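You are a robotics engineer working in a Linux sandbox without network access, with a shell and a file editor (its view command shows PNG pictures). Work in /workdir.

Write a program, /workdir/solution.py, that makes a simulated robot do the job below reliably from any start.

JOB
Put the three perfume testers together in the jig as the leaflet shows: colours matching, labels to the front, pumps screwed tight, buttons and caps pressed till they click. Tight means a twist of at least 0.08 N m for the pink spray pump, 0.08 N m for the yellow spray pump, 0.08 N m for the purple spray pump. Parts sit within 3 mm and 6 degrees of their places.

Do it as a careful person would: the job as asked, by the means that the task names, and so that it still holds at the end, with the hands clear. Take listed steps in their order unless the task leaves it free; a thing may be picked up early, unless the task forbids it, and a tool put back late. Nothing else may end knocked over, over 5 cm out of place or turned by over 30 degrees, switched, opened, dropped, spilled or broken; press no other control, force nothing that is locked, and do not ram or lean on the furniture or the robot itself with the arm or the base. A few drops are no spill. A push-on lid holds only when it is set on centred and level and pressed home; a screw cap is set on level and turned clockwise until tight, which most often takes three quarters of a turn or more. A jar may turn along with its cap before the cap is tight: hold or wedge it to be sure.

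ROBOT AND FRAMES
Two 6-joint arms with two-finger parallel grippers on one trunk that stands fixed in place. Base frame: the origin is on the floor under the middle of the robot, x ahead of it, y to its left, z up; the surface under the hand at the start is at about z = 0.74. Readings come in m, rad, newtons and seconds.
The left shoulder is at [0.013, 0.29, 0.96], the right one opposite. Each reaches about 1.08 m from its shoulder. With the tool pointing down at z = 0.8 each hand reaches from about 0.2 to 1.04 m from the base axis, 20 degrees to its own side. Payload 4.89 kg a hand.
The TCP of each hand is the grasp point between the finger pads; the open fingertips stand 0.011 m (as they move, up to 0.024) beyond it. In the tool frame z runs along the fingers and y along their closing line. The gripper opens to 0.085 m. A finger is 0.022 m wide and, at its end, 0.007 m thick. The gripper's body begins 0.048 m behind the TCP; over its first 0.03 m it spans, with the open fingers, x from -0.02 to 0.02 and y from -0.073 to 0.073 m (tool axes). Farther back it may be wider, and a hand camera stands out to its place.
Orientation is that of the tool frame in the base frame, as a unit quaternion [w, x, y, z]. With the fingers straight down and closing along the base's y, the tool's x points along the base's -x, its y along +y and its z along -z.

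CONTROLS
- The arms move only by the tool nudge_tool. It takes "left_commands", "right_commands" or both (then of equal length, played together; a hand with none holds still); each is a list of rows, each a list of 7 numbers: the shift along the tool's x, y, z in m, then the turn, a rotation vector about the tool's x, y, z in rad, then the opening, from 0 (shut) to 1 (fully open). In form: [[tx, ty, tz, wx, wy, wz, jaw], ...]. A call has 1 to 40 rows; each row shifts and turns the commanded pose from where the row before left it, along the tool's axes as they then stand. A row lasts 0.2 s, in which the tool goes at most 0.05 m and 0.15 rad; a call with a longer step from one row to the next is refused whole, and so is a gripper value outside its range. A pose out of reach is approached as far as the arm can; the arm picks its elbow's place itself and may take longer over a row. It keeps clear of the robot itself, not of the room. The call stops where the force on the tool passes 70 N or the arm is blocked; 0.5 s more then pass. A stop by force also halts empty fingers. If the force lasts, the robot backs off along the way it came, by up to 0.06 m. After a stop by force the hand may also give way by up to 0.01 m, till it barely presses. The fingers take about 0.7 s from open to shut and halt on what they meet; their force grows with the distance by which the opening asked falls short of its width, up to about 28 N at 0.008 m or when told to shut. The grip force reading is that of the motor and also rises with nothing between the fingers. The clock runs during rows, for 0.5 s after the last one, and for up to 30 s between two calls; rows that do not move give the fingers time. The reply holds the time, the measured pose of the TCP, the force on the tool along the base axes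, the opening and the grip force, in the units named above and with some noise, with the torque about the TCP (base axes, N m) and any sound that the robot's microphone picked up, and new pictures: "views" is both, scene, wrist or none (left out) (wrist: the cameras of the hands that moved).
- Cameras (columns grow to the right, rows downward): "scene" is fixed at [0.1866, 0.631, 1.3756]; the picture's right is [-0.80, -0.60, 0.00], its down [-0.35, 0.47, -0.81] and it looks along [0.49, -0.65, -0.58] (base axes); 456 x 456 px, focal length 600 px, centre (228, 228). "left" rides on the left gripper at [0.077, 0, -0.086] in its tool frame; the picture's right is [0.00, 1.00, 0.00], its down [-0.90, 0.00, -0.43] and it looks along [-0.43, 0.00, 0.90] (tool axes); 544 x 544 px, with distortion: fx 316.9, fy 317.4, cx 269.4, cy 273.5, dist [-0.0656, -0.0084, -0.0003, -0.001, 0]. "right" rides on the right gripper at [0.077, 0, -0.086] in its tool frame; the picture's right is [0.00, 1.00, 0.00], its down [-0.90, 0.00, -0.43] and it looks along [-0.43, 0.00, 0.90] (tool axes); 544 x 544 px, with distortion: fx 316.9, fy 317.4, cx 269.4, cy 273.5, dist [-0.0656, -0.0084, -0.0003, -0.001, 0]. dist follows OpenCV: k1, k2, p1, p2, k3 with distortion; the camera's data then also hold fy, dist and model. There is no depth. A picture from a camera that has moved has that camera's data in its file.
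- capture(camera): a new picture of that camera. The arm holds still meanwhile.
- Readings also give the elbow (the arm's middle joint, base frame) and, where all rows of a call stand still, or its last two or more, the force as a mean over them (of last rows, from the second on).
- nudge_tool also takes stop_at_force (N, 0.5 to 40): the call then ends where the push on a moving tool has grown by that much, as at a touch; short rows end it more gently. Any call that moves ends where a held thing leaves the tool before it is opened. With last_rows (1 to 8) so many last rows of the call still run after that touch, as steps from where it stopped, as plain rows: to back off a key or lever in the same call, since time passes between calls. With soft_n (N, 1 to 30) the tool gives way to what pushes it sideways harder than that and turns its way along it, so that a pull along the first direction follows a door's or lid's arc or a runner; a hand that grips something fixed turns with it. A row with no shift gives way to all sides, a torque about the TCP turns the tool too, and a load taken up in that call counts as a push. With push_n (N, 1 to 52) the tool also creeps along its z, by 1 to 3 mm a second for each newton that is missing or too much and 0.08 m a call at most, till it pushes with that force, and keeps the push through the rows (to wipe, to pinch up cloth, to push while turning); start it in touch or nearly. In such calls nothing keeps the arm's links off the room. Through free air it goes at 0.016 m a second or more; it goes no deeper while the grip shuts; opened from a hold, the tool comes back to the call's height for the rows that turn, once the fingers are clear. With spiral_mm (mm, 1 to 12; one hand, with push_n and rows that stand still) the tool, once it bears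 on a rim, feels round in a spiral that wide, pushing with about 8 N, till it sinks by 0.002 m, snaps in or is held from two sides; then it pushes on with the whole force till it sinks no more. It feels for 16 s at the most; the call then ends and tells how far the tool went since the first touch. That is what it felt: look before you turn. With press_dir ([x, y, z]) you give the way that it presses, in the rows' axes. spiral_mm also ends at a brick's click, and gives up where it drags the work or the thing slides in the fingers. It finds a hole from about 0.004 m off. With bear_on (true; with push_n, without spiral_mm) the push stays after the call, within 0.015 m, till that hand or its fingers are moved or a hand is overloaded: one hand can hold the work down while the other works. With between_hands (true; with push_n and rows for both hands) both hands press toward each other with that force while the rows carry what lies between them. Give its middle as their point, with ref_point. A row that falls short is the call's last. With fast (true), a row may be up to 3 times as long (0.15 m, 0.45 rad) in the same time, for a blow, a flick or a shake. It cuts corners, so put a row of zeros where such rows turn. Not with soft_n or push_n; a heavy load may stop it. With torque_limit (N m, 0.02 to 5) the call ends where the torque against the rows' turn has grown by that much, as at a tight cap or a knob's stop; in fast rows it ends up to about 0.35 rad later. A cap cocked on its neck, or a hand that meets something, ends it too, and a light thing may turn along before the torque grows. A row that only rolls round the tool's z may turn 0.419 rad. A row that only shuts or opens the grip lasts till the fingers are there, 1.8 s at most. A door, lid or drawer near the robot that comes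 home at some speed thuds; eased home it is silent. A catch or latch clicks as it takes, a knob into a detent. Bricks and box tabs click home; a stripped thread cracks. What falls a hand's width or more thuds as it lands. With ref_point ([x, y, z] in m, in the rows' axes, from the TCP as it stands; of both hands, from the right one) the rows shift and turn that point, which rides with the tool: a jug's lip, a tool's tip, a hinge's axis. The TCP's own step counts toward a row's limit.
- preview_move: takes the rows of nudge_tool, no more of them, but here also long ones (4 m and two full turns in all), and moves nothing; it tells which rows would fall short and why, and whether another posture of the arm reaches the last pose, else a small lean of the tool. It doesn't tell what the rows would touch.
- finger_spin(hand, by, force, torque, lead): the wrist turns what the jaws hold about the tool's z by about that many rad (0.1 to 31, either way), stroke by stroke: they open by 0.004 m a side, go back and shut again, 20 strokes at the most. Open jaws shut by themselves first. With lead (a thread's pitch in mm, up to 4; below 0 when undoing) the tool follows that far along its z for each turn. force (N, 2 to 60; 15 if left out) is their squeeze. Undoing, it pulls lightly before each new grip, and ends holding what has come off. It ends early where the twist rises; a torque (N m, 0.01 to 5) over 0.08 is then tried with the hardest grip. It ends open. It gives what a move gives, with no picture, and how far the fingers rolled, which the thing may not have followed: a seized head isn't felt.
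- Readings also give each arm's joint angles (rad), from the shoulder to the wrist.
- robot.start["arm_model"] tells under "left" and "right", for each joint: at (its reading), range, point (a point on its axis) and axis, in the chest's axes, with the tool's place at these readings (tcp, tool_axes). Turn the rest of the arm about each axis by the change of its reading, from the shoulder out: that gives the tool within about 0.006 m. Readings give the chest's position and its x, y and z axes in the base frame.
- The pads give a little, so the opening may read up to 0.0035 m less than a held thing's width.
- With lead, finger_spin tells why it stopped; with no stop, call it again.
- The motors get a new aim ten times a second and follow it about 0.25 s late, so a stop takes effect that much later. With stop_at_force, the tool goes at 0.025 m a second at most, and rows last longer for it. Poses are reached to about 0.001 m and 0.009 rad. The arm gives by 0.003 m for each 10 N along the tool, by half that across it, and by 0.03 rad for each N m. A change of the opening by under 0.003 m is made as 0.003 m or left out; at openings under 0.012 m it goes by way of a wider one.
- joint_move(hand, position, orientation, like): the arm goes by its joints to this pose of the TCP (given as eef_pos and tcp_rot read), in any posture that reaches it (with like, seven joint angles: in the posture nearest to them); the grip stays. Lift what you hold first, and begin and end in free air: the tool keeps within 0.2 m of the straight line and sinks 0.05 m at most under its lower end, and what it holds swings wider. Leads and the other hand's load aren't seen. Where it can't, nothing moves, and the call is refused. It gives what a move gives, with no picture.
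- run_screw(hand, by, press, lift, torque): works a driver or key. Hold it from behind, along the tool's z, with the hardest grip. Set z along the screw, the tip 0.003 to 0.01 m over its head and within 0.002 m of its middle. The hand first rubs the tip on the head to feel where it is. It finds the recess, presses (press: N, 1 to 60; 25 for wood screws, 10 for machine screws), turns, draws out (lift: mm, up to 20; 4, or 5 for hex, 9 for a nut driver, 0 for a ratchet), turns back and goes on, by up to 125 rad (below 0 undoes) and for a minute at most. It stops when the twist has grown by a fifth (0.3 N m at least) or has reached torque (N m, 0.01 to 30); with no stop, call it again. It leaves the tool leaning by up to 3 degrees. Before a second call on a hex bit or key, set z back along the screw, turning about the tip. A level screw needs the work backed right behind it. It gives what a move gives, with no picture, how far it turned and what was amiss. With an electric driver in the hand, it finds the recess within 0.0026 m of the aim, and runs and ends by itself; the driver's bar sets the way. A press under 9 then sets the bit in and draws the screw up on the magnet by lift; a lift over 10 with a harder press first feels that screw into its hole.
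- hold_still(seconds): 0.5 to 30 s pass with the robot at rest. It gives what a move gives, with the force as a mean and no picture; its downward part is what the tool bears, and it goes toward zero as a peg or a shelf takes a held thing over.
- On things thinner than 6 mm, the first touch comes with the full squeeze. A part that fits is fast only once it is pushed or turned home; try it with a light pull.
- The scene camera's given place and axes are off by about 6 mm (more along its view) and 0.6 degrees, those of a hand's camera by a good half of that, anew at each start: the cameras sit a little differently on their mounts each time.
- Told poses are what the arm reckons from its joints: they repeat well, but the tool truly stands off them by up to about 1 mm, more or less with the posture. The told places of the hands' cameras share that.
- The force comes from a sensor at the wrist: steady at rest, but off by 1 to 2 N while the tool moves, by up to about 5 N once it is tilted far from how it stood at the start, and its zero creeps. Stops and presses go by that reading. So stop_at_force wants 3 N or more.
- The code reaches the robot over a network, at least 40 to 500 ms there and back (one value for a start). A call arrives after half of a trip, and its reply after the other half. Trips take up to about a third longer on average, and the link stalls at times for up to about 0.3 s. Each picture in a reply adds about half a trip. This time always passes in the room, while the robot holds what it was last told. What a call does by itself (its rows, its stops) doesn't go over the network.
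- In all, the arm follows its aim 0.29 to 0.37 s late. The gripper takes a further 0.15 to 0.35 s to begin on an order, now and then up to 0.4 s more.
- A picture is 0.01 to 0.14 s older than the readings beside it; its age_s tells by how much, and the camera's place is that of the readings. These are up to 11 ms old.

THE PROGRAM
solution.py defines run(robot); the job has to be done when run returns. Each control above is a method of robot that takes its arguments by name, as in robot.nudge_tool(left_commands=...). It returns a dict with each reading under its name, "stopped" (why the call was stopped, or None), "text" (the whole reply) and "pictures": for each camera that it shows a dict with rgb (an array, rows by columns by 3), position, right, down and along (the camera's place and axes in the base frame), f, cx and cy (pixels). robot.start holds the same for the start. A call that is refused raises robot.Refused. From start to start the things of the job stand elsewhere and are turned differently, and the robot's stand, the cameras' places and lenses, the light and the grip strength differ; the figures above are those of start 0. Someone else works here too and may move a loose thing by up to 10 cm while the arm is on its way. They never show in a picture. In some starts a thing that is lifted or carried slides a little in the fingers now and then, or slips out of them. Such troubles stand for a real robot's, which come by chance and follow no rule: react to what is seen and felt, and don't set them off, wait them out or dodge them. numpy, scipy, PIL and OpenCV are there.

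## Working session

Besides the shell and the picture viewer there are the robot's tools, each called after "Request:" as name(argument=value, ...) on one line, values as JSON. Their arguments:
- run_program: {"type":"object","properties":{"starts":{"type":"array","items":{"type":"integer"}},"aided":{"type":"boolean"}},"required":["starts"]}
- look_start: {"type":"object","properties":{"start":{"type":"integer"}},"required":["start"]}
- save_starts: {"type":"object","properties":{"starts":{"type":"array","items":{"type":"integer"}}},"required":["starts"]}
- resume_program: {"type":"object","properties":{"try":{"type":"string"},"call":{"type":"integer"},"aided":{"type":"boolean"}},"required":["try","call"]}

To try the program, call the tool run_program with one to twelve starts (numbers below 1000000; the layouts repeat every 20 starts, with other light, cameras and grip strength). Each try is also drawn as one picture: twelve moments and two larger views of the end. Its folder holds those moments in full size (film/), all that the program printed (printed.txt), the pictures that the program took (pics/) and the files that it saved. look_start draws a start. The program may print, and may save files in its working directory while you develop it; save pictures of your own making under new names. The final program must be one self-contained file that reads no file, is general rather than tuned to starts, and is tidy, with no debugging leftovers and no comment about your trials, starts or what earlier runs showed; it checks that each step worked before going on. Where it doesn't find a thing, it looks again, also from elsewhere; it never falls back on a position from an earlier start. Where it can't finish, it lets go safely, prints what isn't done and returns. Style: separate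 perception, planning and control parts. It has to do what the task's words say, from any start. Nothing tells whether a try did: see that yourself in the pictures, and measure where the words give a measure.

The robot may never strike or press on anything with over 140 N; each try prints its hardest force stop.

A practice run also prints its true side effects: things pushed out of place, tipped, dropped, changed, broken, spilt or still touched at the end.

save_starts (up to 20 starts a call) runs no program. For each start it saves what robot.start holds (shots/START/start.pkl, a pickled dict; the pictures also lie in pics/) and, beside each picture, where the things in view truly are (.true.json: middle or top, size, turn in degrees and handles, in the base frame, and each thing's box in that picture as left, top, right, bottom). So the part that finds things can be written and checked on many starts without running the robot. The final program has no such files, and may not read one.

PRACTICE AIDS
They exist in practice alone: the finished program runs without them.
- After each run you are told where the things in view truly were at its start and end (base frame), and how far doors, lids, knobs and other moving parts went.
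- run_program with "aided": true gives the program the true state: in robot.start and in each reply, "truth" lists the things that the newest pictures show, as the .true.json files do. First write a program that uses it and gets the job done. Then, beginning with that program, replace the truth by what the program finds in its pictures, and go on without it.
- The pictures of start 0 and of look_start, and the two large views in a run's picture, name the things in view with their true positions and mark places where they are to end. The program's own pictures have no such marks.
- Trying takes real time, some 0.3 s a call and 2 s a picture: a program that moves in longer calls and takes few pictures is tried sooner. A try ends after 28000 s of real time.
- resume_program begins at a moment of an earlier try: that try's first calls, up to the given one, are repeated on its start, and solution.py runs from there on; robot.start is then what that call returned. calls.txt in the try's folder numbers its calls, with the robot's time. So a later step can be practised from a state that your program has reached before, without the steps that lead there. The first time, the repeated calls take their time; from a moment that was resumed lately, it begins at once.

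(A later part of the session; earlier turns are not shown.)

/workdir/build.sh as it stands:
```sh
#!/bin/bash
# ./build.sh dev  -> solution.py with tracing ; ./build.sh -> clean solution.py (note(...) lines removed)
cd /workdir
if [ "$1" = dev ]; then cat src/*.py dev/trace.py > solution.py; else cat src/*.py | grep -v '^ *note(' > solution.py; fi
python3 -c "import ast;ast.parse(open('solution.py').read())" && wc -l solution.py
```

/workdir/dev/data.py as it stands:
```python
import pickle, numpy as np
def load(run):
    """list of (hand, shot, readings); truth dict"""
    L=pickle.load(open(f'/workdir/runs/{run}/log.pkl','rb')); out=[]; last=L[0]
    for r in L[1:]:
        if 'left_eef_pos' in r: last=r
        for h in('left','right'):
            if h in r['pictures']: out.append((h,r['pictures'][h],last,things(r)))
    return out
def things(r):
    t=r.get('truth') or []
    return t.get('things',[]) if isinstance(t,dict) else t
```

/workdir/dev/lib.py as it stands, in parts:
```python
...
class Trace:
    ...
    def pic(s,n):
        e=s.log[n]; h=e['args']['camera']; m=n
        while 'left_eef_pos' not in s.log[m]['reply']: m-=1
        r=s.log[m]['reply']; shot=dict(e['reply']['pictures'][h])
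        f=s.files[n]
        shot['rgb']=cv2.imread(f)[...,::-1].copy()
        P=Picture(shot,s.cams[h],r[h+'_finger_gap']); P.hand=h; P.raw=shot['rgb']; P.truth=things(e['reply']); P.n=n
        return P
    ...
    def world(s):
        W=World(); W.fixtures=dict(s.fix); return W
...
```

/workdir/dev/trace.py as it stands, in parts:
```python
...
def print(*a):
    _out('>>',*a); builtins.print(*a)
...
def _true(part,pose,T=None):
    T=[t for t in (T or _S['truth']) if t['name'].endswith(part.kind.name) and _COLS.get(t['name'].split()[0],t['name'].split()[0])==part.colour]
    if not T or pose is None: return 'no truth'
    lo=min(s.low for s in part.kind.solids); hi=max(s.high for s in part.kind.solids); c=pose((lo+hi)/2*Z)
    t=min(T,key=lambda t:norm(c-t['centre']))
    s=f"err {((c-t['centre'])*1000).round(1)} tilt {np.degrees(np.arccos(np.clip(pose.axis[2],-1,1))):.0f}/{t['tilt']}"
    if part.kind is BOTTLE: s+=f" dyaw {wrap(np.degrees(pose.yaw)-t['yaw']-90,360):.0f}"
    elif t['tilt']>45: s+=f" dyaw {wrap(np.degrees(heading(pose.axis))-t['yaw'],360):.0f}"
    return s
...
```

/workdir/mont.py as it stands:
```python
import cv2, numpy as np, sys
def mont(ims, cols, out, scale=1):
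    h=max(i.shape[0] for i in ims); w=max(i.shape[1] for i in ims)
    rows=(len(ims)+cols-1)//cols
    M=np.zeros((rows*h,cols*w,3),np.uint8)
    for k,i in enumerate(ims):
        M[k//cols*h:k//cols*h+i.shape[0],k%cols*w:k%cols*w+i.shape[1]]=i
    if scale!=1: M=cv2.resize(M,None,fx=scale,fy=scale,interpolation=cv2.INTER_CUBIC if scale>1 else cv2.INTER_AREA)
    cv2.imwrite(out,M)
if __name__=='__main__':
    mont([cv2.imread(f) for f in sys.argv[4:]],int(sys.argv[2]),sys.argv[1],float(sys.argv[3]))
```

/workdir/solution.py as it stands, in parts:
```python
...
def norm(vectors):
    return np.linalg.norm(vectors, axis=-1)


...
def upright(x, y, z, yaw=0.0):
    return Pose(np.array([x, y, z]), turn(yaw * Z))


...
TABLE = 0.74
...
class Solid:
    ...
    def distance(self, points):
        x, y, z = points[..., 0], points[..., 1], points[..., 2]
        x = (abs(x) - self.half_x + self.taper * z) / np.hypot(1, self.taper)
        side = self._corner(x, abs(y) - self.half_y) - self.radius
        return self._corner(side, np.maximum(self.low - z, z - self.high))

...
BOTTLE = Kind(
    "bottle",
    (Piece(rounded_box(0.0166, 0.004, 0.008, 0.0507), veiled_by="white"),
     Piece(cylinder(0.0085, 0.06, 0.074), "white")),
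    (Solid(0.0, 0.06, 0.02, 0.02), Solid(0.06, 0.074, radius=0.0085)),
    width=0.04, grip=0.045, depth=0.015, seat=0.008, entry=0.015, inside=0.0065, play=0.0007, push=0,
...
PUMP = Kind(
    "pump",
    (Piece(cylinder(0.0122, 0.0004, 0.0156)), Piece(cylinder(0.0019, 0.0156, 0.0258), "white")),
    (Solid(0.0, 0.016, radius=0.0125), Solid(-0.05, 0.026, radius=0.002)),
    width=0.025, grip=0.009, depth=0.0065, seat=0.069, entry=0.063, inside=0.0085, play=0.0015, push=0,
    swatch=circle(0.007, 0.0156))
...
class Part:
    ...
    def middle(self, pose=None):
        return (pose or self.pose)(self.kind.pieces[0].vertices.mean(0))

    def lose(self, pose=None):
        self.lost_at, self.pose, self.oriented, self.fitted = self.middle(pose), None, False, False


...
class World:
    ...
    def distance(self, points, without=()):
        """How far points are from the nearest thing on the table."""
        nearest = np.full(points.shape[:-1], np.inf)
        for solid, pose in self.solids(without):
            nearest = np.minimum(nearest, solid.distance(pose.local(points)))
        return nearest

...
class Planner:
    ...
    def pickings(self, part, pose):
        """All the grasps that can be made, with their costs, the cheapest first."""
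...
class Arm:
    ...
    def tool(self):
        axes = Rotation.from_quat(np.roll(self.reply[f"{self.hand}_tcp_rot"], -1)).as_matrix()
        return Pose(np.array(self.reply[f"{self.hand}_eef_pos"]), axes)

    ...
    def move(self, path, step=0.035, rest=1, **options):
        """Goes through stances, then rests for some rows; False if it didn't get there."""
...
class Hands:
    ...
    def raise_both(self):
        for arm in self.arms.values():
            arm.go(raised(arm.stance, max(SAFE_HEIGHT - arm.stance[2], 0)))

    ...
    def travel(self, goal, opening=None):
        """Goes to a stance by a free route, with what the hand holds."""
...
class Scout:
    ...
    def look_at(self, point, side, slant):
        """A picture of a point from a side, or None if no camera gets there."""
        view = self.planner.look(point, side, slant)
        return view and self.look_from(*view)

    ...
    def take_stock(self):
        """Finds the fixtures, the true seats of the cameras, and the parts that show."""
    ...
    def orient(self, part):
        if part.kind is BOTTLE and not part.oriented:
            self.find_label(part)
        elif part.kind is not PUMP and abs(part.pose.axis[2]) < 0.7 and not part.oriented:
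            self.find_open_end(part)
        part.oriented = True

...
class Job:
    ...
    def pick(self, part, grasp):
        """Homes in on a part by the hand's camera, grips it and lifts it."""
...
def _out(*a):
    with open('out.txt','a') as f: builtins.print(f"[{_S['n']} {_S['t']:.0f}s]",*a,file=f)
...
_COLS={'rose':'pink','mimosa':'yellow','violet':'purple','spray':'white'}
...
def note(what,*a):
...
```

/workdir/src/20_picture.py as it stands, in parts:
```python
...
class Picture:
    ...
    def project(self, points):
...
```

```bash
cd /workdir; echo 13; tail -22 runs/012_start13/out.txt | cut -c1-330; echo 16;  grep -n "cap\|!" runs/012_start16/out.txt | tail -28 | cut -c1-330
```

```text
13
[389 893s] shut purple button [[-0.1  0.  26.7] 0.0 err [-0.9 -0.1  0.3] tilt 0/0]
[391 896s] held purple button [[-0.1 -0.2 26.7] 0.0 err [-0.8 -0.9  0.5] tilt 0/0] False
[393 899s] held purple button [[-0.1 -0.4 26.7] 0.0 err [-0.4 -0.4 -0.2] tilt 0/0] False
[393 899s] sight purple button [-0.     -0.0004  0.    ]
[395 903s] touch purple button 0.0001 True
[398 907s] done purple button err [-0.6 -0.4  0. ] tilt 0/0
[403 926s] relief pink cap [np.float64(0.13764440774917597), np.float64(0.7126521062850951)]
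[403 926s] grasp pink cap right [0.5307 0.3561 0.7685 3.1761 0.79  ] 0.053 True
[406 937s] hover pink cap err [ 0.6 -0.8  0.5] tilt 90/90 dyaw -180
[408 939s] hover pink cap err [ 0.7 -0.7  0.5] tilt 90/90 dyaw -180
[412 946s] last pink cap err [ 0.5 -0.6  0.5] tilt 90/90 dyaw -180
[414 948s] shut pink cap [[15.7 -0.  32.4] -44.5 err [ 1.  -0.5 -0.4] tilt 90/90 dyaw 77]
[416 951s] held pink cap [[15.7 -0.3 32.4] -44.5 err [ 0.7 -0.3 -0. ] tilt 90/90 dyaw 77] False
[417 954s]    ! nudge_tool ['right hand out of reach, approached as far as the arm can: row 5 (row 5: the arm would meet the other arm; short by 0.008 m and 0.105 rad)']
[417 954s] >> cap of the pink tester: the right arm fell short
[418 955s]    ! nudge_tool ['right hand out of reach, approached as far as the arm can: row 1 (row 1: the arm would meet the other arm; short by 0.018 m and 0.0 rad)']
[418 955s] >>   the right arm fell short
[418 955s] >> Stopping: the right arm fell short
[419 956s]    ! nudge_tool ['right hand out of reach, approached as far as the arm can: row 1 (row 1: the arm would meet the other arm; short by 0.018 m and 0.0 rad)']
[419 956s] >> The hand is not parked: the right arm fell short
[419 956s] >> Not done: cap of the pink tester, cap of the yellow tester, cap of the purple tester
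[419 956s] cpu 10
16
140:[295 618s] hover yellow cap err [ 1.7 -0.2  0.5] tilt 90/90 dyaw -180
141:[299 623s] last yellow cap err [ 1.6 -0.2  0.5] tilt 90/90 dyaw 180
142:[301 625s] shut yellow cap [[-25.8  -0.1  11.1] 90.1 err [ 2.   0.2 -0.5] tilt 90/90 dyaw 87]
143:[303 627s] held yellow cap [[-25.8   0.1  11.1] 90.1 err [ 1.9  0.2 -0.4] tilt 90/90 dyaw 87] False
144:[305 630s] held yellow cap [[-25.8   0.1  11.1] 90.1 err [ 1.8  0.1 -0.5] tilt 90/90 dyaw 95] False
145:[309 636s] grasp yellow cap right [0.4833 0.4202 0.7676 3.1361 0.88  ] 0.053 True
146:[312 646s]    ! nudge_tool ['right hand out of reach, approached as far as the arm can: row 27 (row 27: the arm would meet the other arm; short by 0.004 m and 0.017 rad)']
147:[312 646s] >> cap of the yellow tester: the right arm fell short
148:[312 646s] grasp yellow cap right [0.4833 0.4202 0.7676 3.1361 0.88  ] 0.053 True
149:[313 647s]    ! nudge_tool ['right hand out of reach, approached as far as the arm can: row 1 (row 1: the arm would meet the other arm; short by 0.019 m and 0.07 rad)']
150:[313 647s] >> cap of the yellow tester: the right arm fell short
151:[313 647s] grasp yellow cap right [0.4833 0.4202 0.7676 3.1361 0.88  ] 0.053 True
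152:[314 648s]    ! nudge_tool ['right hand out of reach, approached as far as the arm can: row 1 (row 1: the arm would meet the other arm; short by 0.019 m and 0.07 rad)']
153:[314 648s] >> cap of the yellow tester: the right arm fell short
154:[314 648s] grasp yellow cap right [0.4833 0.4202 0.7676 3.1361 0.88  ] 0.053 True
155:[315 649s]    ! nudge_tool ['right hand out of reach, approached as far as the arm can: row 1 (row 1: the arm would meet the other arm; short by 0.019 m and 0.07 rad)']
156:[315 649s] >> cap of the yellow tester: the right arm fell short
157:[315 649s] grasp yellow cap right [0.4833 0.4202 0.7676 3.1361 0.88  ] 0.053 True
158:[316 650s]    ! nudge_tool ['right hand out of reach, approached as far as the arm can: row 1 (row 1: the arm would meet the other arm; short by 0.019 m and 0.07 rad)']
159:[316 650s] >> cap of the yellow tester: the right arm fell short
160:[316 650s] grasp yellow cap right [0.4833 0.4202 0.7676 3.1361 0.88  ] 0.053 True
161:[317 652s]    ! nudge_tool ['right hand out of reach, approached as far as the arm can: row 1 (row 1: the arm would meet the other arm; short by 0.019 m and 0.07 rad)']
162:[317 652s] >> cap of the yellow tester: the right arm fell short
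163:[317 652s] grasp yellow cap right [0.4833 0.4202 0.7676 3.1361 0.88  ] 0.053 True
164:[318 652s]    ! nudge_tool ['right hand out of reach, approached as far as the arm can: row 1 (row 1: the arm would meet the other arm; short by 0.019 m and 0.07 rad)']
165:[318 652s] >> cap of the yellow tester: the right arm fell short
166:[318 652s] >> Stopping: the cap of the yellow tester could not be fitted
167:[319 659s] >> Not done: cap of the yellow tester, cap of the purple tester
```

```bash
cd /workdir; grep -n "yellow button\|>>\|!" runs/012_start15/out.txt | grep -v "touch\|finger_spin" | cut -c1-200 | head -50; echo; sed -n 17,32p runs/012_start19/out.txt | cut -c1-200
```

```text
101:[207 493s] grasp yellow button right [ 0.5947 -0.0952  0.7665  0.3476  0.    ] 0.035 True
102:[209 496s] hover yellow button err [-0.5  0.5  0. ] tilt 0/0
103:[212 498s] hover yellow button err [-0.2  0.6  0. ] tilt 0/0
104:[216 503s] last yellow button err [-0.3  0.6  0. ] tilt 0/0
105:[218 505s] shut yellow button [[-0.3  0.  26.5] -0.1 err [-0.2  0.6 -0.1] tilt 0/0]
106:[220 507s] held yellow button [[-0.3 -0.1 26.5] -0.1 err [-0.9  0.   0.3] tilt 0/0] False
107:[221 508s]    ! nudge_tool ['heard: thud']
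108:[221 508s] >> button of the yellow tester: stopped in row 5 (right hand): the held thing left the tool; the commanded pose is now the measured one
109:[221 508s] >>   it slipped from the fingers
110:[227 521s] refound yellow button err [-0.8  0.8 -1. ] tilt 0/90 dyaw -130
111:[227 521s] grasp yellow button right [ 0.4682 -0.1432  0.7665 -0.0844  0.    ] 0.035 True
112:[229 526s] hover yellow button err [-0.1  1.  -1. ] tilt 0/90 dyaw -130
113:[231 527s] hover yellow button err [-0.  1. -1.] tilt 0/90 dyaw -130
114:[235 532s] last yellow button err [-0.3  1.9 -1. ] tilt 0/90 dyaw -130
115:[237 534s] >> button of the yellow tester: the fingers did not close on it
116:[244 548s] refound yellow button err [ 0.6  0.9 -1. ] tilt 0/90 dyaw -132
117:[244 548s] grasp yellow button right [ 0.4696 -0.1431  0.7665  0.9334  0.    ] 0.035 True
118:[246 551s] hover yellow button err [ 0.9  1.2 -1. ] tilt 0/90 dyaw -132
119:[248 553s] hover yellow button err [ 0.9  1.2 -1. ] tilt 0/90 dyaw -132
120:[252 558s] last yellow button err [ 1.   1.1 -1. ] tilt 0/90 dyaw -132
121:[254 559s] shut yellow button [[-0.   0.  26.8] 0.0 err [-1.  -0.  -0.8] tilt 0/91 dyaw 57]
122:[256 561s] held yellow button [[-0.7 -0.  25.3] 6.5 err [-0.1  0.3  1.3] tilt 7/91 dyaw 91] True
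123:[258 564s] held yellow button [[-0.7 -0.2 25.3] 6.5 err [-0.7 -0.4  1.2] tilt 0/84 dyaw 171] False
124:[258 564s] sight yellow button [-0.0001  0.      0.    ]
130:[276 584s] held yellow button [[-0.7 -0.2 25.3] 6.5 err [-0.1 -0.1  0.6] tilt 0/84 dyaw 49] False
131:[276 584s] sight yellow button [-0.0001  0.0001  0.    ]
146:[306 621s] held yellow button [[-0.7 -0.2 25.3] 6.5 err [-1.2 -0.4  1.4] tilt 0/84 dyaw 172] False
147:[306 621s] sight yellow button [-0.     -0.0001  0.    ]
176:[362 692s] >> button of the yellow tester: it would not go in
177:[364 695s] held yellow button [[-3.1  0.1 26.8] 26.3 err [-1.   0.4 -2.2] tilt 20/88 dyaw 92] True
178:[366 698s] held yellow button [[-3.1 -0.1 26.8] 26.3 err [-1.5 -0.9 -2. ] tilt 1/68 dyaw -172] False
179:[370 704s] grasp yellow button left [ 0.4601 -0.0002  0.7665 -0.7019  0.    ] 0.035 True
180:[374 714s] hover yellow button err [ 0.3  0.8 -1. ] tilt 0/90 dyaw -179
181:[376 715s] hover yellow button err [ 0.7  0.7 -1. ] tilt 0/90 dyaw -180
182:[380 720s] last yellow button err [ 0.4  1.4 -1. ] tilt 0/90 dyaw 179
183:[382 722s] shut yellow button [[ 1.1  0.  26.8] -0.5 err [-0.1 -0.2 -1.1] tilt 0/89 dyaw 167]
184:[384 724s] held yellow button [[ 4.7 -0.8 25.6] -43.1 err [ 0.2 -1.6 -1.9] tilt 43/89 dyaw 179] True
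185:[386 727s] held yellow button [[ 3.5 -0.7 25.1] -35.1 err [ 0.5 -1.3  0.7] tilt 8/89 dyaw 1] True
186:[388 729s] held yellow button [[ 0.8 -0.9 23.6] -17.7 err [-0.3 -0.6  2.8] tilt 17/89 dyaw -1] True
187:[390 730s] held yellow button [[ 2.6 -0.5 25.3] -27.3 err [ 1.  -1.4  0.5] tilt 9/89 dyaw 176] True
188:[390 730s] sight yellow button [0.0001 0.0002 0.    ]
194:[404 747s] held yellow button [[ 0.2 -0.9 26.1] -9.5 err [ 0.7 -1.4  0.5] tilt 18/89 dyaw -1] True
195:[406 749s] held yellow button [[ 3.9 -0.7 26.9] -43.6 err [ 2.3 -1.4 -2.4] tilt 34/89 dyaw 179] True
196:[408 751s] held yellow button [[ 3.9 -0.3 26.9] -43.6 err [ 1.9 -0.8 -0.5] tilt 0/89 dyaw 50] False
197:[408 751s] sight yellow button [-0.0004  0.0003  0.    ]
201:[416 761s] push yellow button 0.0031 False
202:[417 762s] push yellow button 0.0025 False
206:[424 771s] push yellow button 0.0039 False
207:[425 772s] push yellow button 0.0037 False
210:[430 778s] push yellow button -0.0034 False

[47 102s]    cap of the purple tester [0.485 0.19  0.74 ] err [ 0.8 -0.1  0.5] tilt 0/0
[47 102s] label pink bottle [ 0.     -0.7086  0.      0.    ] False
[49 110s] label pink bottle [-0.8497 -0.7086  0.      0.    ] False
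[51 115s] label pink bottle [-0.8497 -0.7086  0.     -0.8494] True
[51 115s] grasp pink bottle left [0.4176 0.3195 0.792  1.9601 0.    ] 0.06 True
[53 122s] hover pink bottle err [-0.3  0.4  0. ] tilt 0/0 dyaw 0
[55 124s] hover pink bottle err [-0.3  0.1  0. ] tilt 0/0 dyaw 0
[59 130s] last pink bottle err [-0.3  0.   0. ] tilt 0/0 dyaw 0
[61 132s] shut pink bottle [[ 0.1 -0.  52.6] 0.3 err [-0.2 -0.1  0. ] tilt 0/0 dyaw 1]
[63 134s] held pink bottle [[ 0.1 -0.3 52.6] 0.3 err [ 0.2 -0.4  0.2] tilt 0/0 dyaw 0] False
[64 137s]    ! nudge_tool stopped in row 5 (left hand): the held thing left the tool; the commanded pose is now the measured one
[64 137s] >> bottle of the pink tester: stopped in row 5 (left hand): the held thing left the tool; the commanded pose is now the measured one
[64 137s] >>   it slipped from the fingers
[70 153s] refound pink bottle None
[123 248s] >> bottle of the pink tester: it was not found
[130 265s] refound pink bottle None
```

```bash
cd /workdir; ls runs/012_start19/film; python3 - <<'E'
import cv2,glob
from mont import mont
a=sorted(glob.glob('runs/012_start13/film/*'))[-1]; b=sorted(glob.glob('runs/012_start19/film/*'))[-1]
A=cv2.imread(a);B=cv2.imread(b);print(a,A.shape)
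mont([A,B],2,'v/a.png')
E
```

```text
00_0s.png
01_39s.png
02_72s.png
03_122s.png
04_157s.png
05_225s.png
06_286s.png
07_398s.png
08_495s.png
09_679s.png
10_795s.png
11_926s.png
runs/012_start13/film/11_957s.png (400, 640, 3)
```

View /workdir/runs/012_start13/film.png

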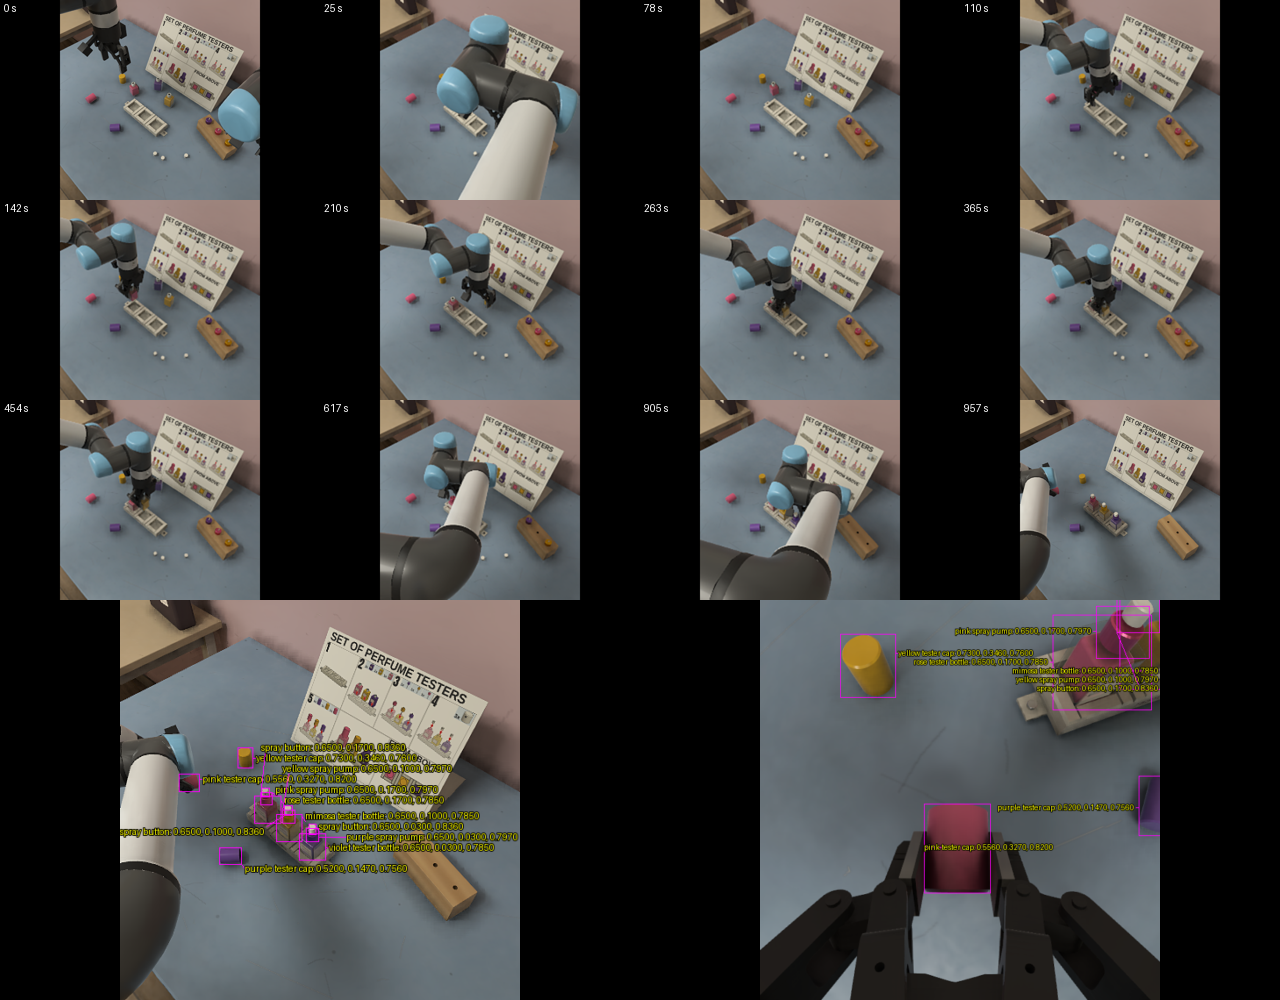

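```bash
cd /workdir; cat > dev/t_c.py <<'E'
exec(open('dev/lib.py').read())
T=Trace('012_start19'); ims=[]
for n in T.shots:
    if 64<n<=70: P=T.pic(n); ims.append(P.raw[...,::-1]); print([t for t in P.truth if 'rose' in t['name']])
T=Trace('012_start15')
for n in T.shots:
    if n in(223,229,235): P=T.pic(n); ims.append(P.raw[...,::-1]); print([t for t in P.truth if 'button' in t['name']][:2])
mont(ims,3,'v/a.png')
E
python3 dev/t_c.py
```

```text
[{'name': 'rose tester bottle', 'centre': [0.336, 0.411, 0.76], 'size': [0.04, 0.04, 0.074], 'yaw': 19.0, 'tilt': 90, 'foot_top_z': [0.74, 0.78]}]
[{'name': 'rose tester bottle', 'centre': [0.336, 0.411, 0.76], 'size': [0.04, 0.04, 0.074], 'yaw': 19.0, 'tilt': 90, 'foot_top_z': [0.74, 0.78]}]
[{'name': 'rose tester bottle', 'centre': [0.336, 0.411, 0.76], 'size': [0.04, 0.04, 0.074], 'yaw': 19.0, 'tilt': 90, 'foot_top_z': [0.74, 0.78]}]
[{'name': 'spray button', 'centre': [0.6, 0.17, 0.836], 'size': [0.015, 0.015, 0.014], 'yaw': -24.0, 'tilt': 0, 'foot_top_z': [0.829, 0.843]}, {'name': 'spray button', 'centre': [0.577, -0.141, 0.747], 'size': [0.015, 0.015, 0.014], 'yaw': -78.0, 'tilt': 0, 'foot_top_z': [0.74, 0.754]}]
[{'name': 'spray button', 'centre': [0.6, 0.17, 0.836], 'size': [0.015, 0.015, 0.014], 'yaw': -24.0, 'tilt': 0, 'foot_top_z': [0.829, 0.843]}, {'name': 'spray button', 'centre': [0.577, -0.141, 0.747], 'size': [0.015, 0.015, 0.014], 'yaw': -78.0, 'tilt': 0, 'foot_top_z': [0.74, 0.754]}]
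[{'name': 'spray button', 'centre': [0.6, 0.17, 0.836], 'size': [0.015, 0.015, 0.014], 'yaw': -24.0, 'tilt': 0, 'foot_top_z': [0.829, 0.843]}, {'name': 'spray button', 'centre': [0.577, -0.141, 0.747], 'size': [0.015, 0.015, 0.014], 'yaw': -78.0, 'tilt': 0, 'foot_top_z': [0.74, 0.754]}]
```

View /workdir/v/a.png

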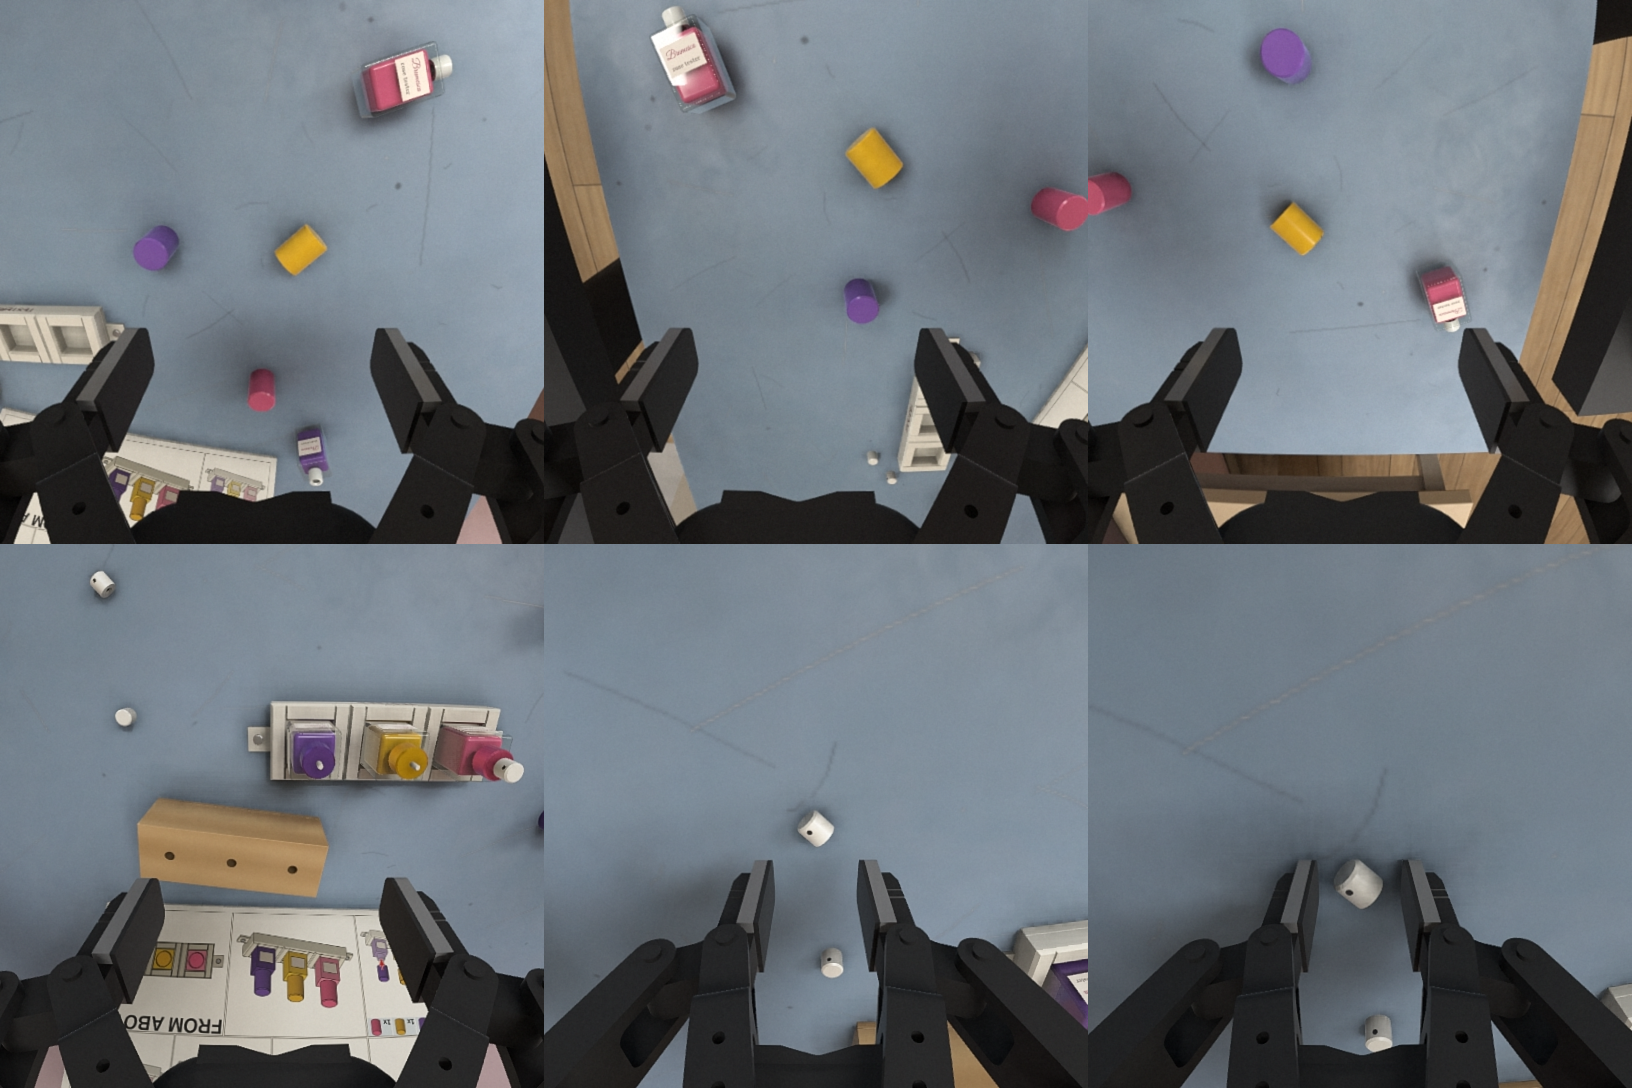

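```bash
cd /workdir; cat > dev/x_drop.py <<'E'

def _drop(job,rng):
    hands=job.hands; arm=hands.arm; part=hands.held
    spots=np.stack(np.mgrid[0.42:0.7:0.03,-0.4:0.45:0.03,TABLE:TABLE:1j],-1).reshape(-1,3)
    d=job.world.distance(spots+0.01*Z,(part,)); cost=norm(spots-arm.tool.p)-3*np.minimum(d,0.12)+rng.uniform(0,0.1,len(d)); s=spots[cost.argmin()]
    st=arm.stance.copy(); st[:2]=s[:2]; st[2]=max(st[2],0.86+(0.05 if part.kind is PUMP else 0.03 if part.kind is BOTTLE else 0))
    hands.travel(st); a=rng.uniform(0,6.28)
    arm.opening=part.kind.width+0.03
    arm.move(st+[0.08*np.cos(a),0.08*np.sin(a),0,0,0],step=0.016,rest=3)
    part.lose(arm.tool@hands.hold); part.lost_at=s; hands.held=None
def _run(self):
    rng=np.random.default_rng(int(self.hands.arm.reply['left_eef_pos'][0]*1e4))
    self.hands.raise_both(); self.scout.take_stock()
    arm=self.hands.arm
    for rows in ([[0,0,0.05,0,0,0,1]],[[-0.9,0,0,0,0,0,1],[0,0,0.05,0,0,0,1]],[[0.3,-0.2,0,0,0,0,1],[0.2,0,0,0,0,0,1]]):
        r=arm.robot.preview_move(**{arm.hand+'_commands':rows}); _out('PREVIEW',{k:v for k,v in r.items() if k!='truth'})
    for part in self.world.parts[3:]+self.world.parts[:3]:
        try:
            self.scout.orient(part); g=self.planner.pickings(part,part.pose)[0][1]; self.pick(part,g); _drop(self,rng)
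            self.scout.look_at(np.r_[part.lost_at[:2],TABLE+0.08],np.pi,0.25)
            known=[p.middle() for p in self.world.parts if p.pose]
            T=[t for t in _S['truth'] if t['name'].endswith(part.kind.name) and _COLS.get(t['name'].split()[0],t['name'].split()[0])==part.colour and min(norm(np.array(known)-t['centre']))>0.02]
            t=min(T,key=lambda t:norm(t['centre']-part.lost_at)); _out('LANDED',part,t,round(norm((t['centre']-part.lost_at)[:2]),3)); c=np.array(t['centre'])
            note('dropped',part)
            for side in (np.pi/2,-np.pi/2): self.scout.look_at(np.r_[part.lost_at[:2],TABLE+0.08],side,0.25)
            for side in np.radians(t['yaw'])+np.array([0,np.pi]): self.scout.look_at(c,side,0.8)
            note('looked',part)
            part.pose=upright(c[0],c[1],TABLE); part.fitted=True
        except (Setback,ValueError) as e: _out('skip',part,repr(e)); self.hands.held=None
Job.run=_run
E
./build.sh dev; cat dev/x_drop.py >> solution.py
```

```text
1649 solution.py
```

Request:
run_program(starts=[2,18,4,14], aided=true)

```text
start 2: the program ran to its end; ended at 599 s after 336 calls; force stops 0; side effects: none; picture: runs/013_start2/film.png
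truly, at the start (base frame, m): rose tester bottle middle [0.921, 0.251, 0.777], turned -60.0 degrees; mimosa tester bottle middle [0.755, 0.185, 0.777], turned 18.0 degrees; violet tester bottle middle [0.731, 0.015, 0.777], turned 111.0 degrees; pink spray pump middle [0.795, -0.275, 0.79], turned -85.0 degrees; spray button middle [0.611, -0.161, 0.747], turned 176.0 degrees; pink tester cap middle [0.563, 0.288, 0.76], turned -78.0 degrees; yellow spray pump middle [0.8, -0.332, 0.79], turned -85.0 degrees; spray button middle [0.731, -0.158, 0.747], turned 20.0 degrees; yellow tester cap middle [0.719, 0.367, 0.76], turned -73.0 degrees; purple spray pump middle [0.79, -0.217, 0.79], turned -85.0 degrees; spray button middle [0.724, -0.284, 0.747], turned -77.0 degrees; purple tester cap middle [0.671, 0.164, 0.76], turned -82.0 degrees; pump block middle [0.795, -0.275, 0.771], turned -85.0 degrees
truly, at the end (base frame, m): rose tester bottle middle [0.672, 0.224, 0.777], turned -66.0 degrees; mimosa tester bottle middle [0.491, 0.177, 0.777], turned 18.0 degrees; violet tester bottle middle [0.394, 0.029, 0.76], turned 106.0 degrees; pink spray pump middle [0.461, -0.355, 0.752], turned -103.0 degrees; spray button middle [0.665, -0.223, 0.747], turned -170.0 degrees; pink tester cap middle [0.575, 0.284, 0.757], turned -162.0 degrees; yellow spray pump middle [0.702, -0.249, 0.752], turned -49.0 degrees; spray button middle [0.473, -0.141, 0.747], turned 17.0 degrees; yellow tester cap middle [0.697, 0.375, 0.757], turned -155.0 degrees; purple spray pump middle [0.566, -0.317, 0.752], turned -123.0 degrees; spray button middle [0.68, -0.398, 0.747], turned -78.0 degrees; purple tester cap middle [0.518, -0.094, 0.757], turned 62.0 degrees; pump block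 middle [0.795, -0.275, 0.771], turned -85.0 degrees

start 18: the program ran to its end; ended at 643 s after 352 calls; force stops 0; side effects: none; picture: runs/013_start18/film.png
truly, at the start (base frame, m): rose tester bottle middle [0.667, 0.365, 0.777], turned 100.0 degrees; mimosa tester bottle middle [0.702, 0.059, 0.777], turned 176.0 degrees; violet tester bottle middle [0.713, 0.179, 0.777], turned 30.0 degrees; pink spray pump middle [0.681, -0.298, 0.79], turned -83.0 degrees; spray button middle [0.677, -0.145, 0.747], turned -55.0 degrees; pink tester cap middle [0.503, 0.142, 0.76], turned -72.0 degrees; yellow spray pump middle [0.688, -0.356, 0.79], turned -83.0 degrees; spray button middle [0.576, -0.263, 0.747], turned -69.0 degrees; yellow tester cap middle [0.458, 0.222, 0.76], turned -115.0 degrees; purple spray pump middle [0.674, -0.241, 0.79], turned -83.0 degrees; spray button middle [0.496, -0.299, 0.747], turned -96.0 degrees; purple tester cap middle [0.468, 0.082, 0.76], turned -97.0 degrees; pump block middle [0.681, -0.298, 0.771], turned -83.0 degrees; leaflet middle [0.89, -0.003, 0.873], turned -90.0 degrees
truly, at the end (base frame, m): rose tester bottle middle [0.68, 0.366, 0.777], turned 104.0 degrees; mimosa tester bottle middle [0.471, 0.133, 0.76], turned 170.0 degrees; violet tester bottle middle [0.649, 0.212, 0.777], turned 30.0 degrees; pink spray pump middle [0.525, -0.387, 0.752], turned -165.0 degrees; spray button middle [0.719, -0.138, 0.748], turned 15.0 degrees; pink tester cap middle [0.537, 0.214, 0.757], turned -21.0 degrees; yellow spray pump middle [0.385, -0.147, 0.752], turned -108.0 degrees; spray button middle [0.513, -0.291, 0.747], turned -82.0 degrees; yellow tester cap middle [0.332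, 0.177, 0.76], turned 36.0 degrees; purple spray pump middle [0.53, -0.235, 0.752], turned -148.0 degrees; spray button middle [0.443, -0.294, 0.748], turned -28.0 degrees; purple tester cap middle [0.448, -0.121, 0.757], turned -172.0 degrees; leaflet middle [0.89, -0.003, 0.873], turned -90.0 degrees; pump block middle [0.681, -0.298, 0.771], turned -83.0 degrees

start 4: the program ran to its end; ended at 708 s after 348 calls; force stops 0; side effects: none; picture: runs/013_start4/film.png
truly, at the start (base frame, m): rose tester bottle middle [0.664, 0.174, 0.777], turned 41.0 degrees; mimosa tester bottle middle [0.914, -0.034, 0.777], turned -24.0 degrees; violet tester bottle middle [0.654, -0.054, 0.777], turned 67.0 degrees; pink spray pump middle [0.871, -0.274, 0.79], turned -85.0 degrees; spray button middle [0.645, -0.133, 0.747], turned -94.0 degrees; pink tester cap middle [0.779, 0.253, 0.76], turned -90.0 degrees; yellow spray pump middle [0.876, -0.331, 0.79], turned -85.0 degrees; spray button middle [0.73, -0.22, 0.747], turned -118.0 degrees; yellow tester cap middle [0.63, 0.313, 0.76], turned -111.0 degrees; purple spray pump middle [0.866, -0.216, 0.79], turned -85.0 degrees; spray button middle [0.746, -0.325, 0.747], turned -102.0 degrees; purple tester cap middle [0.854, 0.226, 0.76], turned -120.0 degrees; pump block middle [0.871, -0.274, 0.771], turned -85.0 degrees; leaflet middle [1.077, 0.096, 0.873], turned -87.0 degrees
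truly, at the end (base frame, m): rose tester bottle middle [0.6, 0.184, 0.777], turned 41.0 degrees; mimosa tester bottle middle [0.465, 0.057, 0.76], turned 162.0 degrees; violet tester bottle middle [0.603, 0.022, 0.777], turned 80.0 degrees; pink spray pump middle [0.804, -0.337, 0.752], turned -130.0 degrees; spray button middle [0.515, -0.095, 0.747], turned -102.0 degrees; yellow spray pump middle [0.655, -0.307, 0.752], turned 39.0 degrees; spray button middle [0.676, -0.073, 0.747], turned -123.0 degrees; yellow tester cap middle [0.439, 0.366, 0.757], turned -118.0 degrees; purple spray pump middle [0.567, -0.211, 0.752], turned -159.0 degrees; spray button middle [0.625, -0.309, 0.747], turned 62.0 degrees; pump block middle [0.871, -0.274, 0.771], turned -85.0 degrees

start 14: the program ran to its end; ended at 678 s after 332 calls; force stops 0; side effects: none; picture: runs/013_start14/film.png
truly, at the start (base frame, m): rose tester bottle middle [0.481, 0.163, 0.777], turned 32.0 degrees; mimosa tester bottle middle [0.619, 0.5, 0.777], turned 66.0 degrees; violet tester bottle middle [0.848, 0.392, 0.777], turned 145.0 degrees; pink spray pump middle [0.699, -0.152, 0.79], turned -90.0 degrees; spray button middle [0.516, -0.164, 0.747], turned 91.0 degrees; pink tester cap middle [0.658, 0.216, 0.756], turned -88.0 degrees; yellow spray pump middle [0.699, -0.21, 0.79], turned -90.0 degrees; spray button middle [0.503, -0.123, 0.747], turned -59.0 degrees; yellow tester cap middle [0.555, 0.407, 0.756], turned 74.0 degrees; purple spray pump middle [0.699, -0.094, 0.79], turned -90.0 degrees; spray button middle [0.503, -0.225, 0.747], turned -101.0 degrees; purple tester cap middle [0.53, 0.272, 0.76], turned -123.0 degrees; pump block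 middle [0.699, -0.152, 0.771], turned -90.0 degrees; leaflet middle [0.889, -0.064, 0.873], turned -92.0 degrees
truly, at the end (base frame, m): rose tester bottle middle [0.525, 0.223, 0.76], turned -148.0 degrees; mimosa tester bottle middle [0.77, 0.307, 0.76], turned 39.0 degrees; violet tester bottle middle [0.912, 0.321, 0.777], turned 148.0 degrees; pink spray pump middle [0.614, -0.532, 0.752], turned -15.0 degrees; spray button middle [0.427, -0.133, 0.747], turned 91.0 degrees; pink tester cap middle [0.71, 0.233, 0.757], turned -1.0 degrees; yellow spray pump middle [0.579, -0.369, 0.752], turned -146.0 degrees; yellow tester cap middle [0.418, 0.441, 0.757], turned 179.0 degrees; purple spray pump middle [0.686, -0.354, 0.752], turned -41.0 degrees; spray button middle [0.511, -0.297, 0.747], turned -114.0 degrees; purple tester cap middle [0.611, 0.457, 0.756], turned 156.0 degrees
```

```bash
cd /workdir; grep -A6 PREVIEW runs/013_start2/out.txt | grep -v "pink pump\|bottle of" | cut -c1-700 | head -14; grep -h "LANDED\|skip" runs/013*/out.txt | sed "s/{'name': '[a-z ]*',//; s/'size': [^]]*], //; s/of the//; s/tester//" | cut -c1-150 | sort -k4,4 | cut -d' ' -f3-
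cat > dev/t_c.py <<'E'
exec(open('dev/lib.py').read())
import re
ims=[]
for run,kinds in (('013_start2',('pump','button')),('013_start18',('pump','button'))):
  T=Trace(run); L=[l for l in open(f'runs/{run}/out.txt') if 'LANDED' in l]
  for l,a,b in zip(L,[n for n in T.notes if n[1]=='dropped'],[n for n in T.notes if n[1]=='looked']):
    if a[2] not in kinds or a[3]=='purple' and a[2]=='pump': continue
    t=eval(l[l.index('{'):l.index('}')+1])
    for n in [n for n in T.shots if a[0]<=n<=b[0]]:
        P=T.pic(n); c=P.project(np.array(t['centre'])); S=60 if a[2]=='pump' else 20
        im=cv2.resize(cv2.getRectSubPix(P.raw[...,::-1].copy(),(2*S,2*S),(float(c[0]),float(c[1]))),(160,160),interpolation=cv2.INTER_CUBIC); cv2.putText(im,f"{t['tilt']}",(3,14),0,.5,(255,255,255)); ims.append(im)
mont(ims,10,'v/a.png')
E
python3 dev/t_c.py
```

```text
[48 89s] PREVIEW {'stopped': None, 'text': 'every row is in reach', 'every row is in reach': '', 'pictures': {}}
[49 89s]    ! preview_move ['left hand would fall short: row 1, 2 (row 1: joint 3 at its end (1 is at the shoulder); short by 0.542 m and 0.0 rad; no clear posture reaches the last pose from here)']
[49 89s] PREVIEW {'stopped': None, 'text': 'left hand would fall short: row 1, 2 (row 1: joint 3 at its end (1 is at the shoulder); short by 0.542 m and 0.0 rad; no clear posture reaches the last pose from here)', 'left hand would fall short': 'row 1, 2 (row 1: joint 3 at its end (1 is at the shoulder); short by 0.542 m and 0.0 rad; no clear posture reaches the last pose from here)', 'pictures': {}}
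[50 89s]    ! preview_move ['every row is in reach']
[50 89s] PREVIEW {'stopped': None, 'text': 'every row is in reach', 'every row is in reach': '', 'pictures': {}}
[65 115s]    ! nudge_tool ['heard: thud']
LANDED bottle  pink   'centre': [0.672, 0.224, 0.777], 'yaw': -66.0, 'tilt': 0, 'foot_top_z': [0.74, 0.814]} 0.013
LANDED bottle  pink   'centre': [0.6, 0.184, 0.777], 'yaw': 41.0, 'tilt': 0, 'foot_top_z': [0.74, 0.814]} 0.016
LANDED bottle  pink   'centre': [0.68, 0.366, 0.777], 'yaw': 104.0, 'tilt': 0, 'foot_top_z': [0.74, 0.814]} 0.026
LANDED bottle  pink   'centre': [0.525, 0.223, 0.76], 'yaw': -148.0, 'tilt': 90, 'foot_top_z': [0.74, 0.78]} 0.092
LANDED bottle  yellow   'centre': [0.491, 0.177, 0.777], 'yaw': 18.0, 'tilt': 0, 'foot_top_z': [0.74, 0.814]} 0.013
LANDED bottle  yellow   'centre': [0.465, 0.057, 0.76], 'yaw': 162.0, 'tilt': 90, 'foot_top_z': [0.74, 0.78]} 0.084
LANDED bottle  yellow   'centre': [0.471, 0.133, 0.76], 'yaw': 170.0, 'tilt': 90, 'foot_top_z': [0.74, 0.78]} 0.086
LANDED bottle  yellow   'centre': [0.77, 0.307, 0.76], 'yaw': 39.0, 'tilt': 90, 'foot_top_z': [0.74, 0.78]} 0.091
LANDED bottle  purple   'centre': [0.394, 0.029, 0.76], 'yaw': 106.0, 'tilt': 90, 'foot_top_z': [0.74, 0.78]} 0.089
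skip bottle  purple  Setback('it is not where it was')
LANDED bottle  purple   'centre': [0.603, 0.022, 0.777], 'yaw': 80.0, 'tilt': 0, 'foot_top_z': [0.74, 0.814]} 0.004
LANDED bottle  purple   'centre': [0.649, 0.212, 0.777], 'yaw': 30.0, 'tilt': 0, 'foot_top_z': [0.74, 0.814]} 0.021
LANDED button  pink   'centre': [0.68, -0.398, 0.747], 'yaw': -78.0, 'tilt': 0, 'foot_top_z': [0.74, 0.754]} 0.02
LANDED button  pink   'centre': [0.625, -0.309, 0.747], 'yaw': 62.0, 'tilt': 180, 'foot_top_z': [0.74, 0.754]} 0.106
LANDED button  pink   'centre': [0.443, -0.294, 0.748], 'yaw': -28.0, 'tilt': 90, 'foot_top_z': [0.738, 0.757]} 0.028
LANDED button  pink   'centre': [0.413, -0.015, 0.747], 'yaw': -59.0, 'tilt': 0, 'foot_top_z': [0.74, 0.754]} 0.009
LANDED button  yellow   'centre': [0.478, -0.132, 0.747], 'yaw': 23.0, 'tilt': 0, 'foot_top_z': [0.74, 0.754]} 0.003
LANDED button  yellow   'centre': [0.515, -0.095, 0.747], 'yaw': -102.0, 'tilt': 0, 'foot_top_z': [0.74, 0.754]} 0.007
LANDED button  yellow   'centre': [0.719, -0.138, 0.748], 'yaw': 15.0, 'tilt': 90, 'foot_top_z': [0.738, 0.757]} 0.048
LANDED button  yellow   'centre': [0.427, -0.133, 0.747], 'yaw': 91.0, 'tilt': 0, 'foot_top_z': [0.74, 0.754]} 0.008
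LANDED button  purple   'centre': [0.665, -0.223, 0.747], 'yaw': -170.0, 'tilt': 0, 'foot_top_z': [0.74, 0.754]} 0.006
LANDED button  purple   'centre': [0.513, -0.291, 0.747], 'yaw': -82.0, 'tilt': 0, 'foot_top_z': [0.74, 0.754]} 0.06
LANDED button  purple   'centre': [0.676, -0.073, 0.747], 'yaw': -123.0, 'tilt': 0, 'foot_top_z': [0.74, 0.754]} 0.118
LANDED button  purple   'centre': [0.511, -0.297, 0.747], 'yaw': -114.0, 'tilt': 0, 'foot_top_z': [0.74, 0.754]} 0.047
LANDED cap  pink   'centre': [0.575, 0.284, 0.757], 'yaw': -162.0, 'tilt': 90, 'foot_top_z': [0.739, 0.774]} 0.036
LANDED cap  pink   'centre': [0.537, 0.214, 0.757], 'yaw': -21.0, 'tilt': 90, 'foot_top_z': [0.734, 0.779]} 0.037
LANDED cap  pink   'centre': [0.699, 0.387, 0.757], 'yaw': -172.0, 'tilt': 90, 'foot_top_z': [0.74, 0.773]} 0.054
LANDED cap  pink   'centre': [0.71, 0.233, 0.757], 'yaw': -1.0, 'tilt': 90, 'foot_top_z': [0.736, 0.778]} 0.034
LANDED cap  yellow   'centre': [0.697, 0.375, 0.757], 'yaw': -155.0, 'tilt': 90, 'foot_top_z': [0.738, 0.775]} 0.036
LANDED cap  yellow   'centre': [0.332, 0.177, 0.76], 'yaw': 36.0, 'tilt': 180, 'foot_top_z': [0.74, 0.781]} 0.143
LANDED cap  yellow   'centre': [0.439, 0.366, 0.757], 'yaw': -118.0, 'tilt': 90, 'foot_top_z': [0.738, 0.775]} 0.178
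LANDED cap  yellow   'centre': [0.418, 0.441, 0.757], 'yaw': 179.0, 'tilt': 90, 'foot_top_z': [0.733, 0.78]} 0.045
LANDED cap  purple   'centre': [0.518, -0.094, 0.757], 'yaw': 62.0, 'tilt': 90, 'foot_top_z': [0.735, 0.778]} 0.237
LANDED cap  purple   'centre': [0.448, -0.121, 0.757], 'yaw': -172.0, 'tilt': 90, 'foot_top_z': [0.736, 0.777]} 0.203
LANDED cap  purple   'centre': [0.751, 0.371, 0.757], 'yaw': -120.0, 'tilt': 90, 'foot_top_z': [0.733, 0.78]} 0.171
LANDED cap  purple   'centre': [0.612, 0.458, 0.756], 'yaw': 153.0, 'tilt': 90, 'foot_top_z': [0.736, 0.776]} 0.173
LANDED pump  purple   'centre': [0.566, -0.317, 0.752], 'yaw': -123.0, 'tilt': 90, 'foot_top_z': [0.734, 0.77]} 0.041
LANDED pump  purple   'centre': [0.567, -0.211, 0.752], 'yaw': -159.0, 'tilt': 90, 'foot_top_z': [0.737, 0.767]} 0.009
LANDED pump  purple   'centre': [0.53, -0.235, 0.752], 'yaw': -148.0, 'tilt': 90, 'foot_top_z': [0.737, 0.767]} 0.049
LANDED pump  purple   'centre': [0.686, -0.354, 0.752], 'yaw': -41.0, 'tilt': 90, 'foot_top_z': [0.737, 0.767]} 0.015
LANDED pump  pink   'centre': [0.461, -0.355, 0.752], 'yaw': -103.0, 'tilt': 90, 'foot_top_z': [0.737, 0.767]} 0.204
LANDED pump  pink   'centre': [0.804, -0.337, 0.752], 'yaw': -130.0, 'tilt': 90, 'foot_top_z': [0.737, 0.767]} 0.183
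LANDED pump  pink   'centre': [0.525, -0.387, 0.752], 'yaw': -165.0, 'tilt': 90, 'foot_top_z': [0.734, 0.77]} 0.239
LANDED pump  pink   'centre': [0.614, -0.532, 0.752], 'yaw': -15.0, 'tilt': 90, 'foot_top_z': [0.734, 0.77]} 0.193
skip pump  yellow  Setback('stopped in row 8 (right hand): the held thing left the tool; the commanded pose is now the measured one')
LANDED pump  yellow   'centre': [0.655, -0.307, 0.752], 'yaw': 39.0, 'tilt': 90, 'foot_top_z': [0.737, 0.767]} 0.096
LANDED pump  yellow   'centre': [0.385, -0.147, 0.752], 'yaw': -108.0, 'tilt': 90, 'foot_top_z': [0.737, 0.767]} 0.037
LANDED pump  yellow   'centre': [0.579, -0.369, 0.752], 'yaw': -146.0, 'tilt': 90, 'foot_top_z': [0.734, 0.77]} 0.111
```

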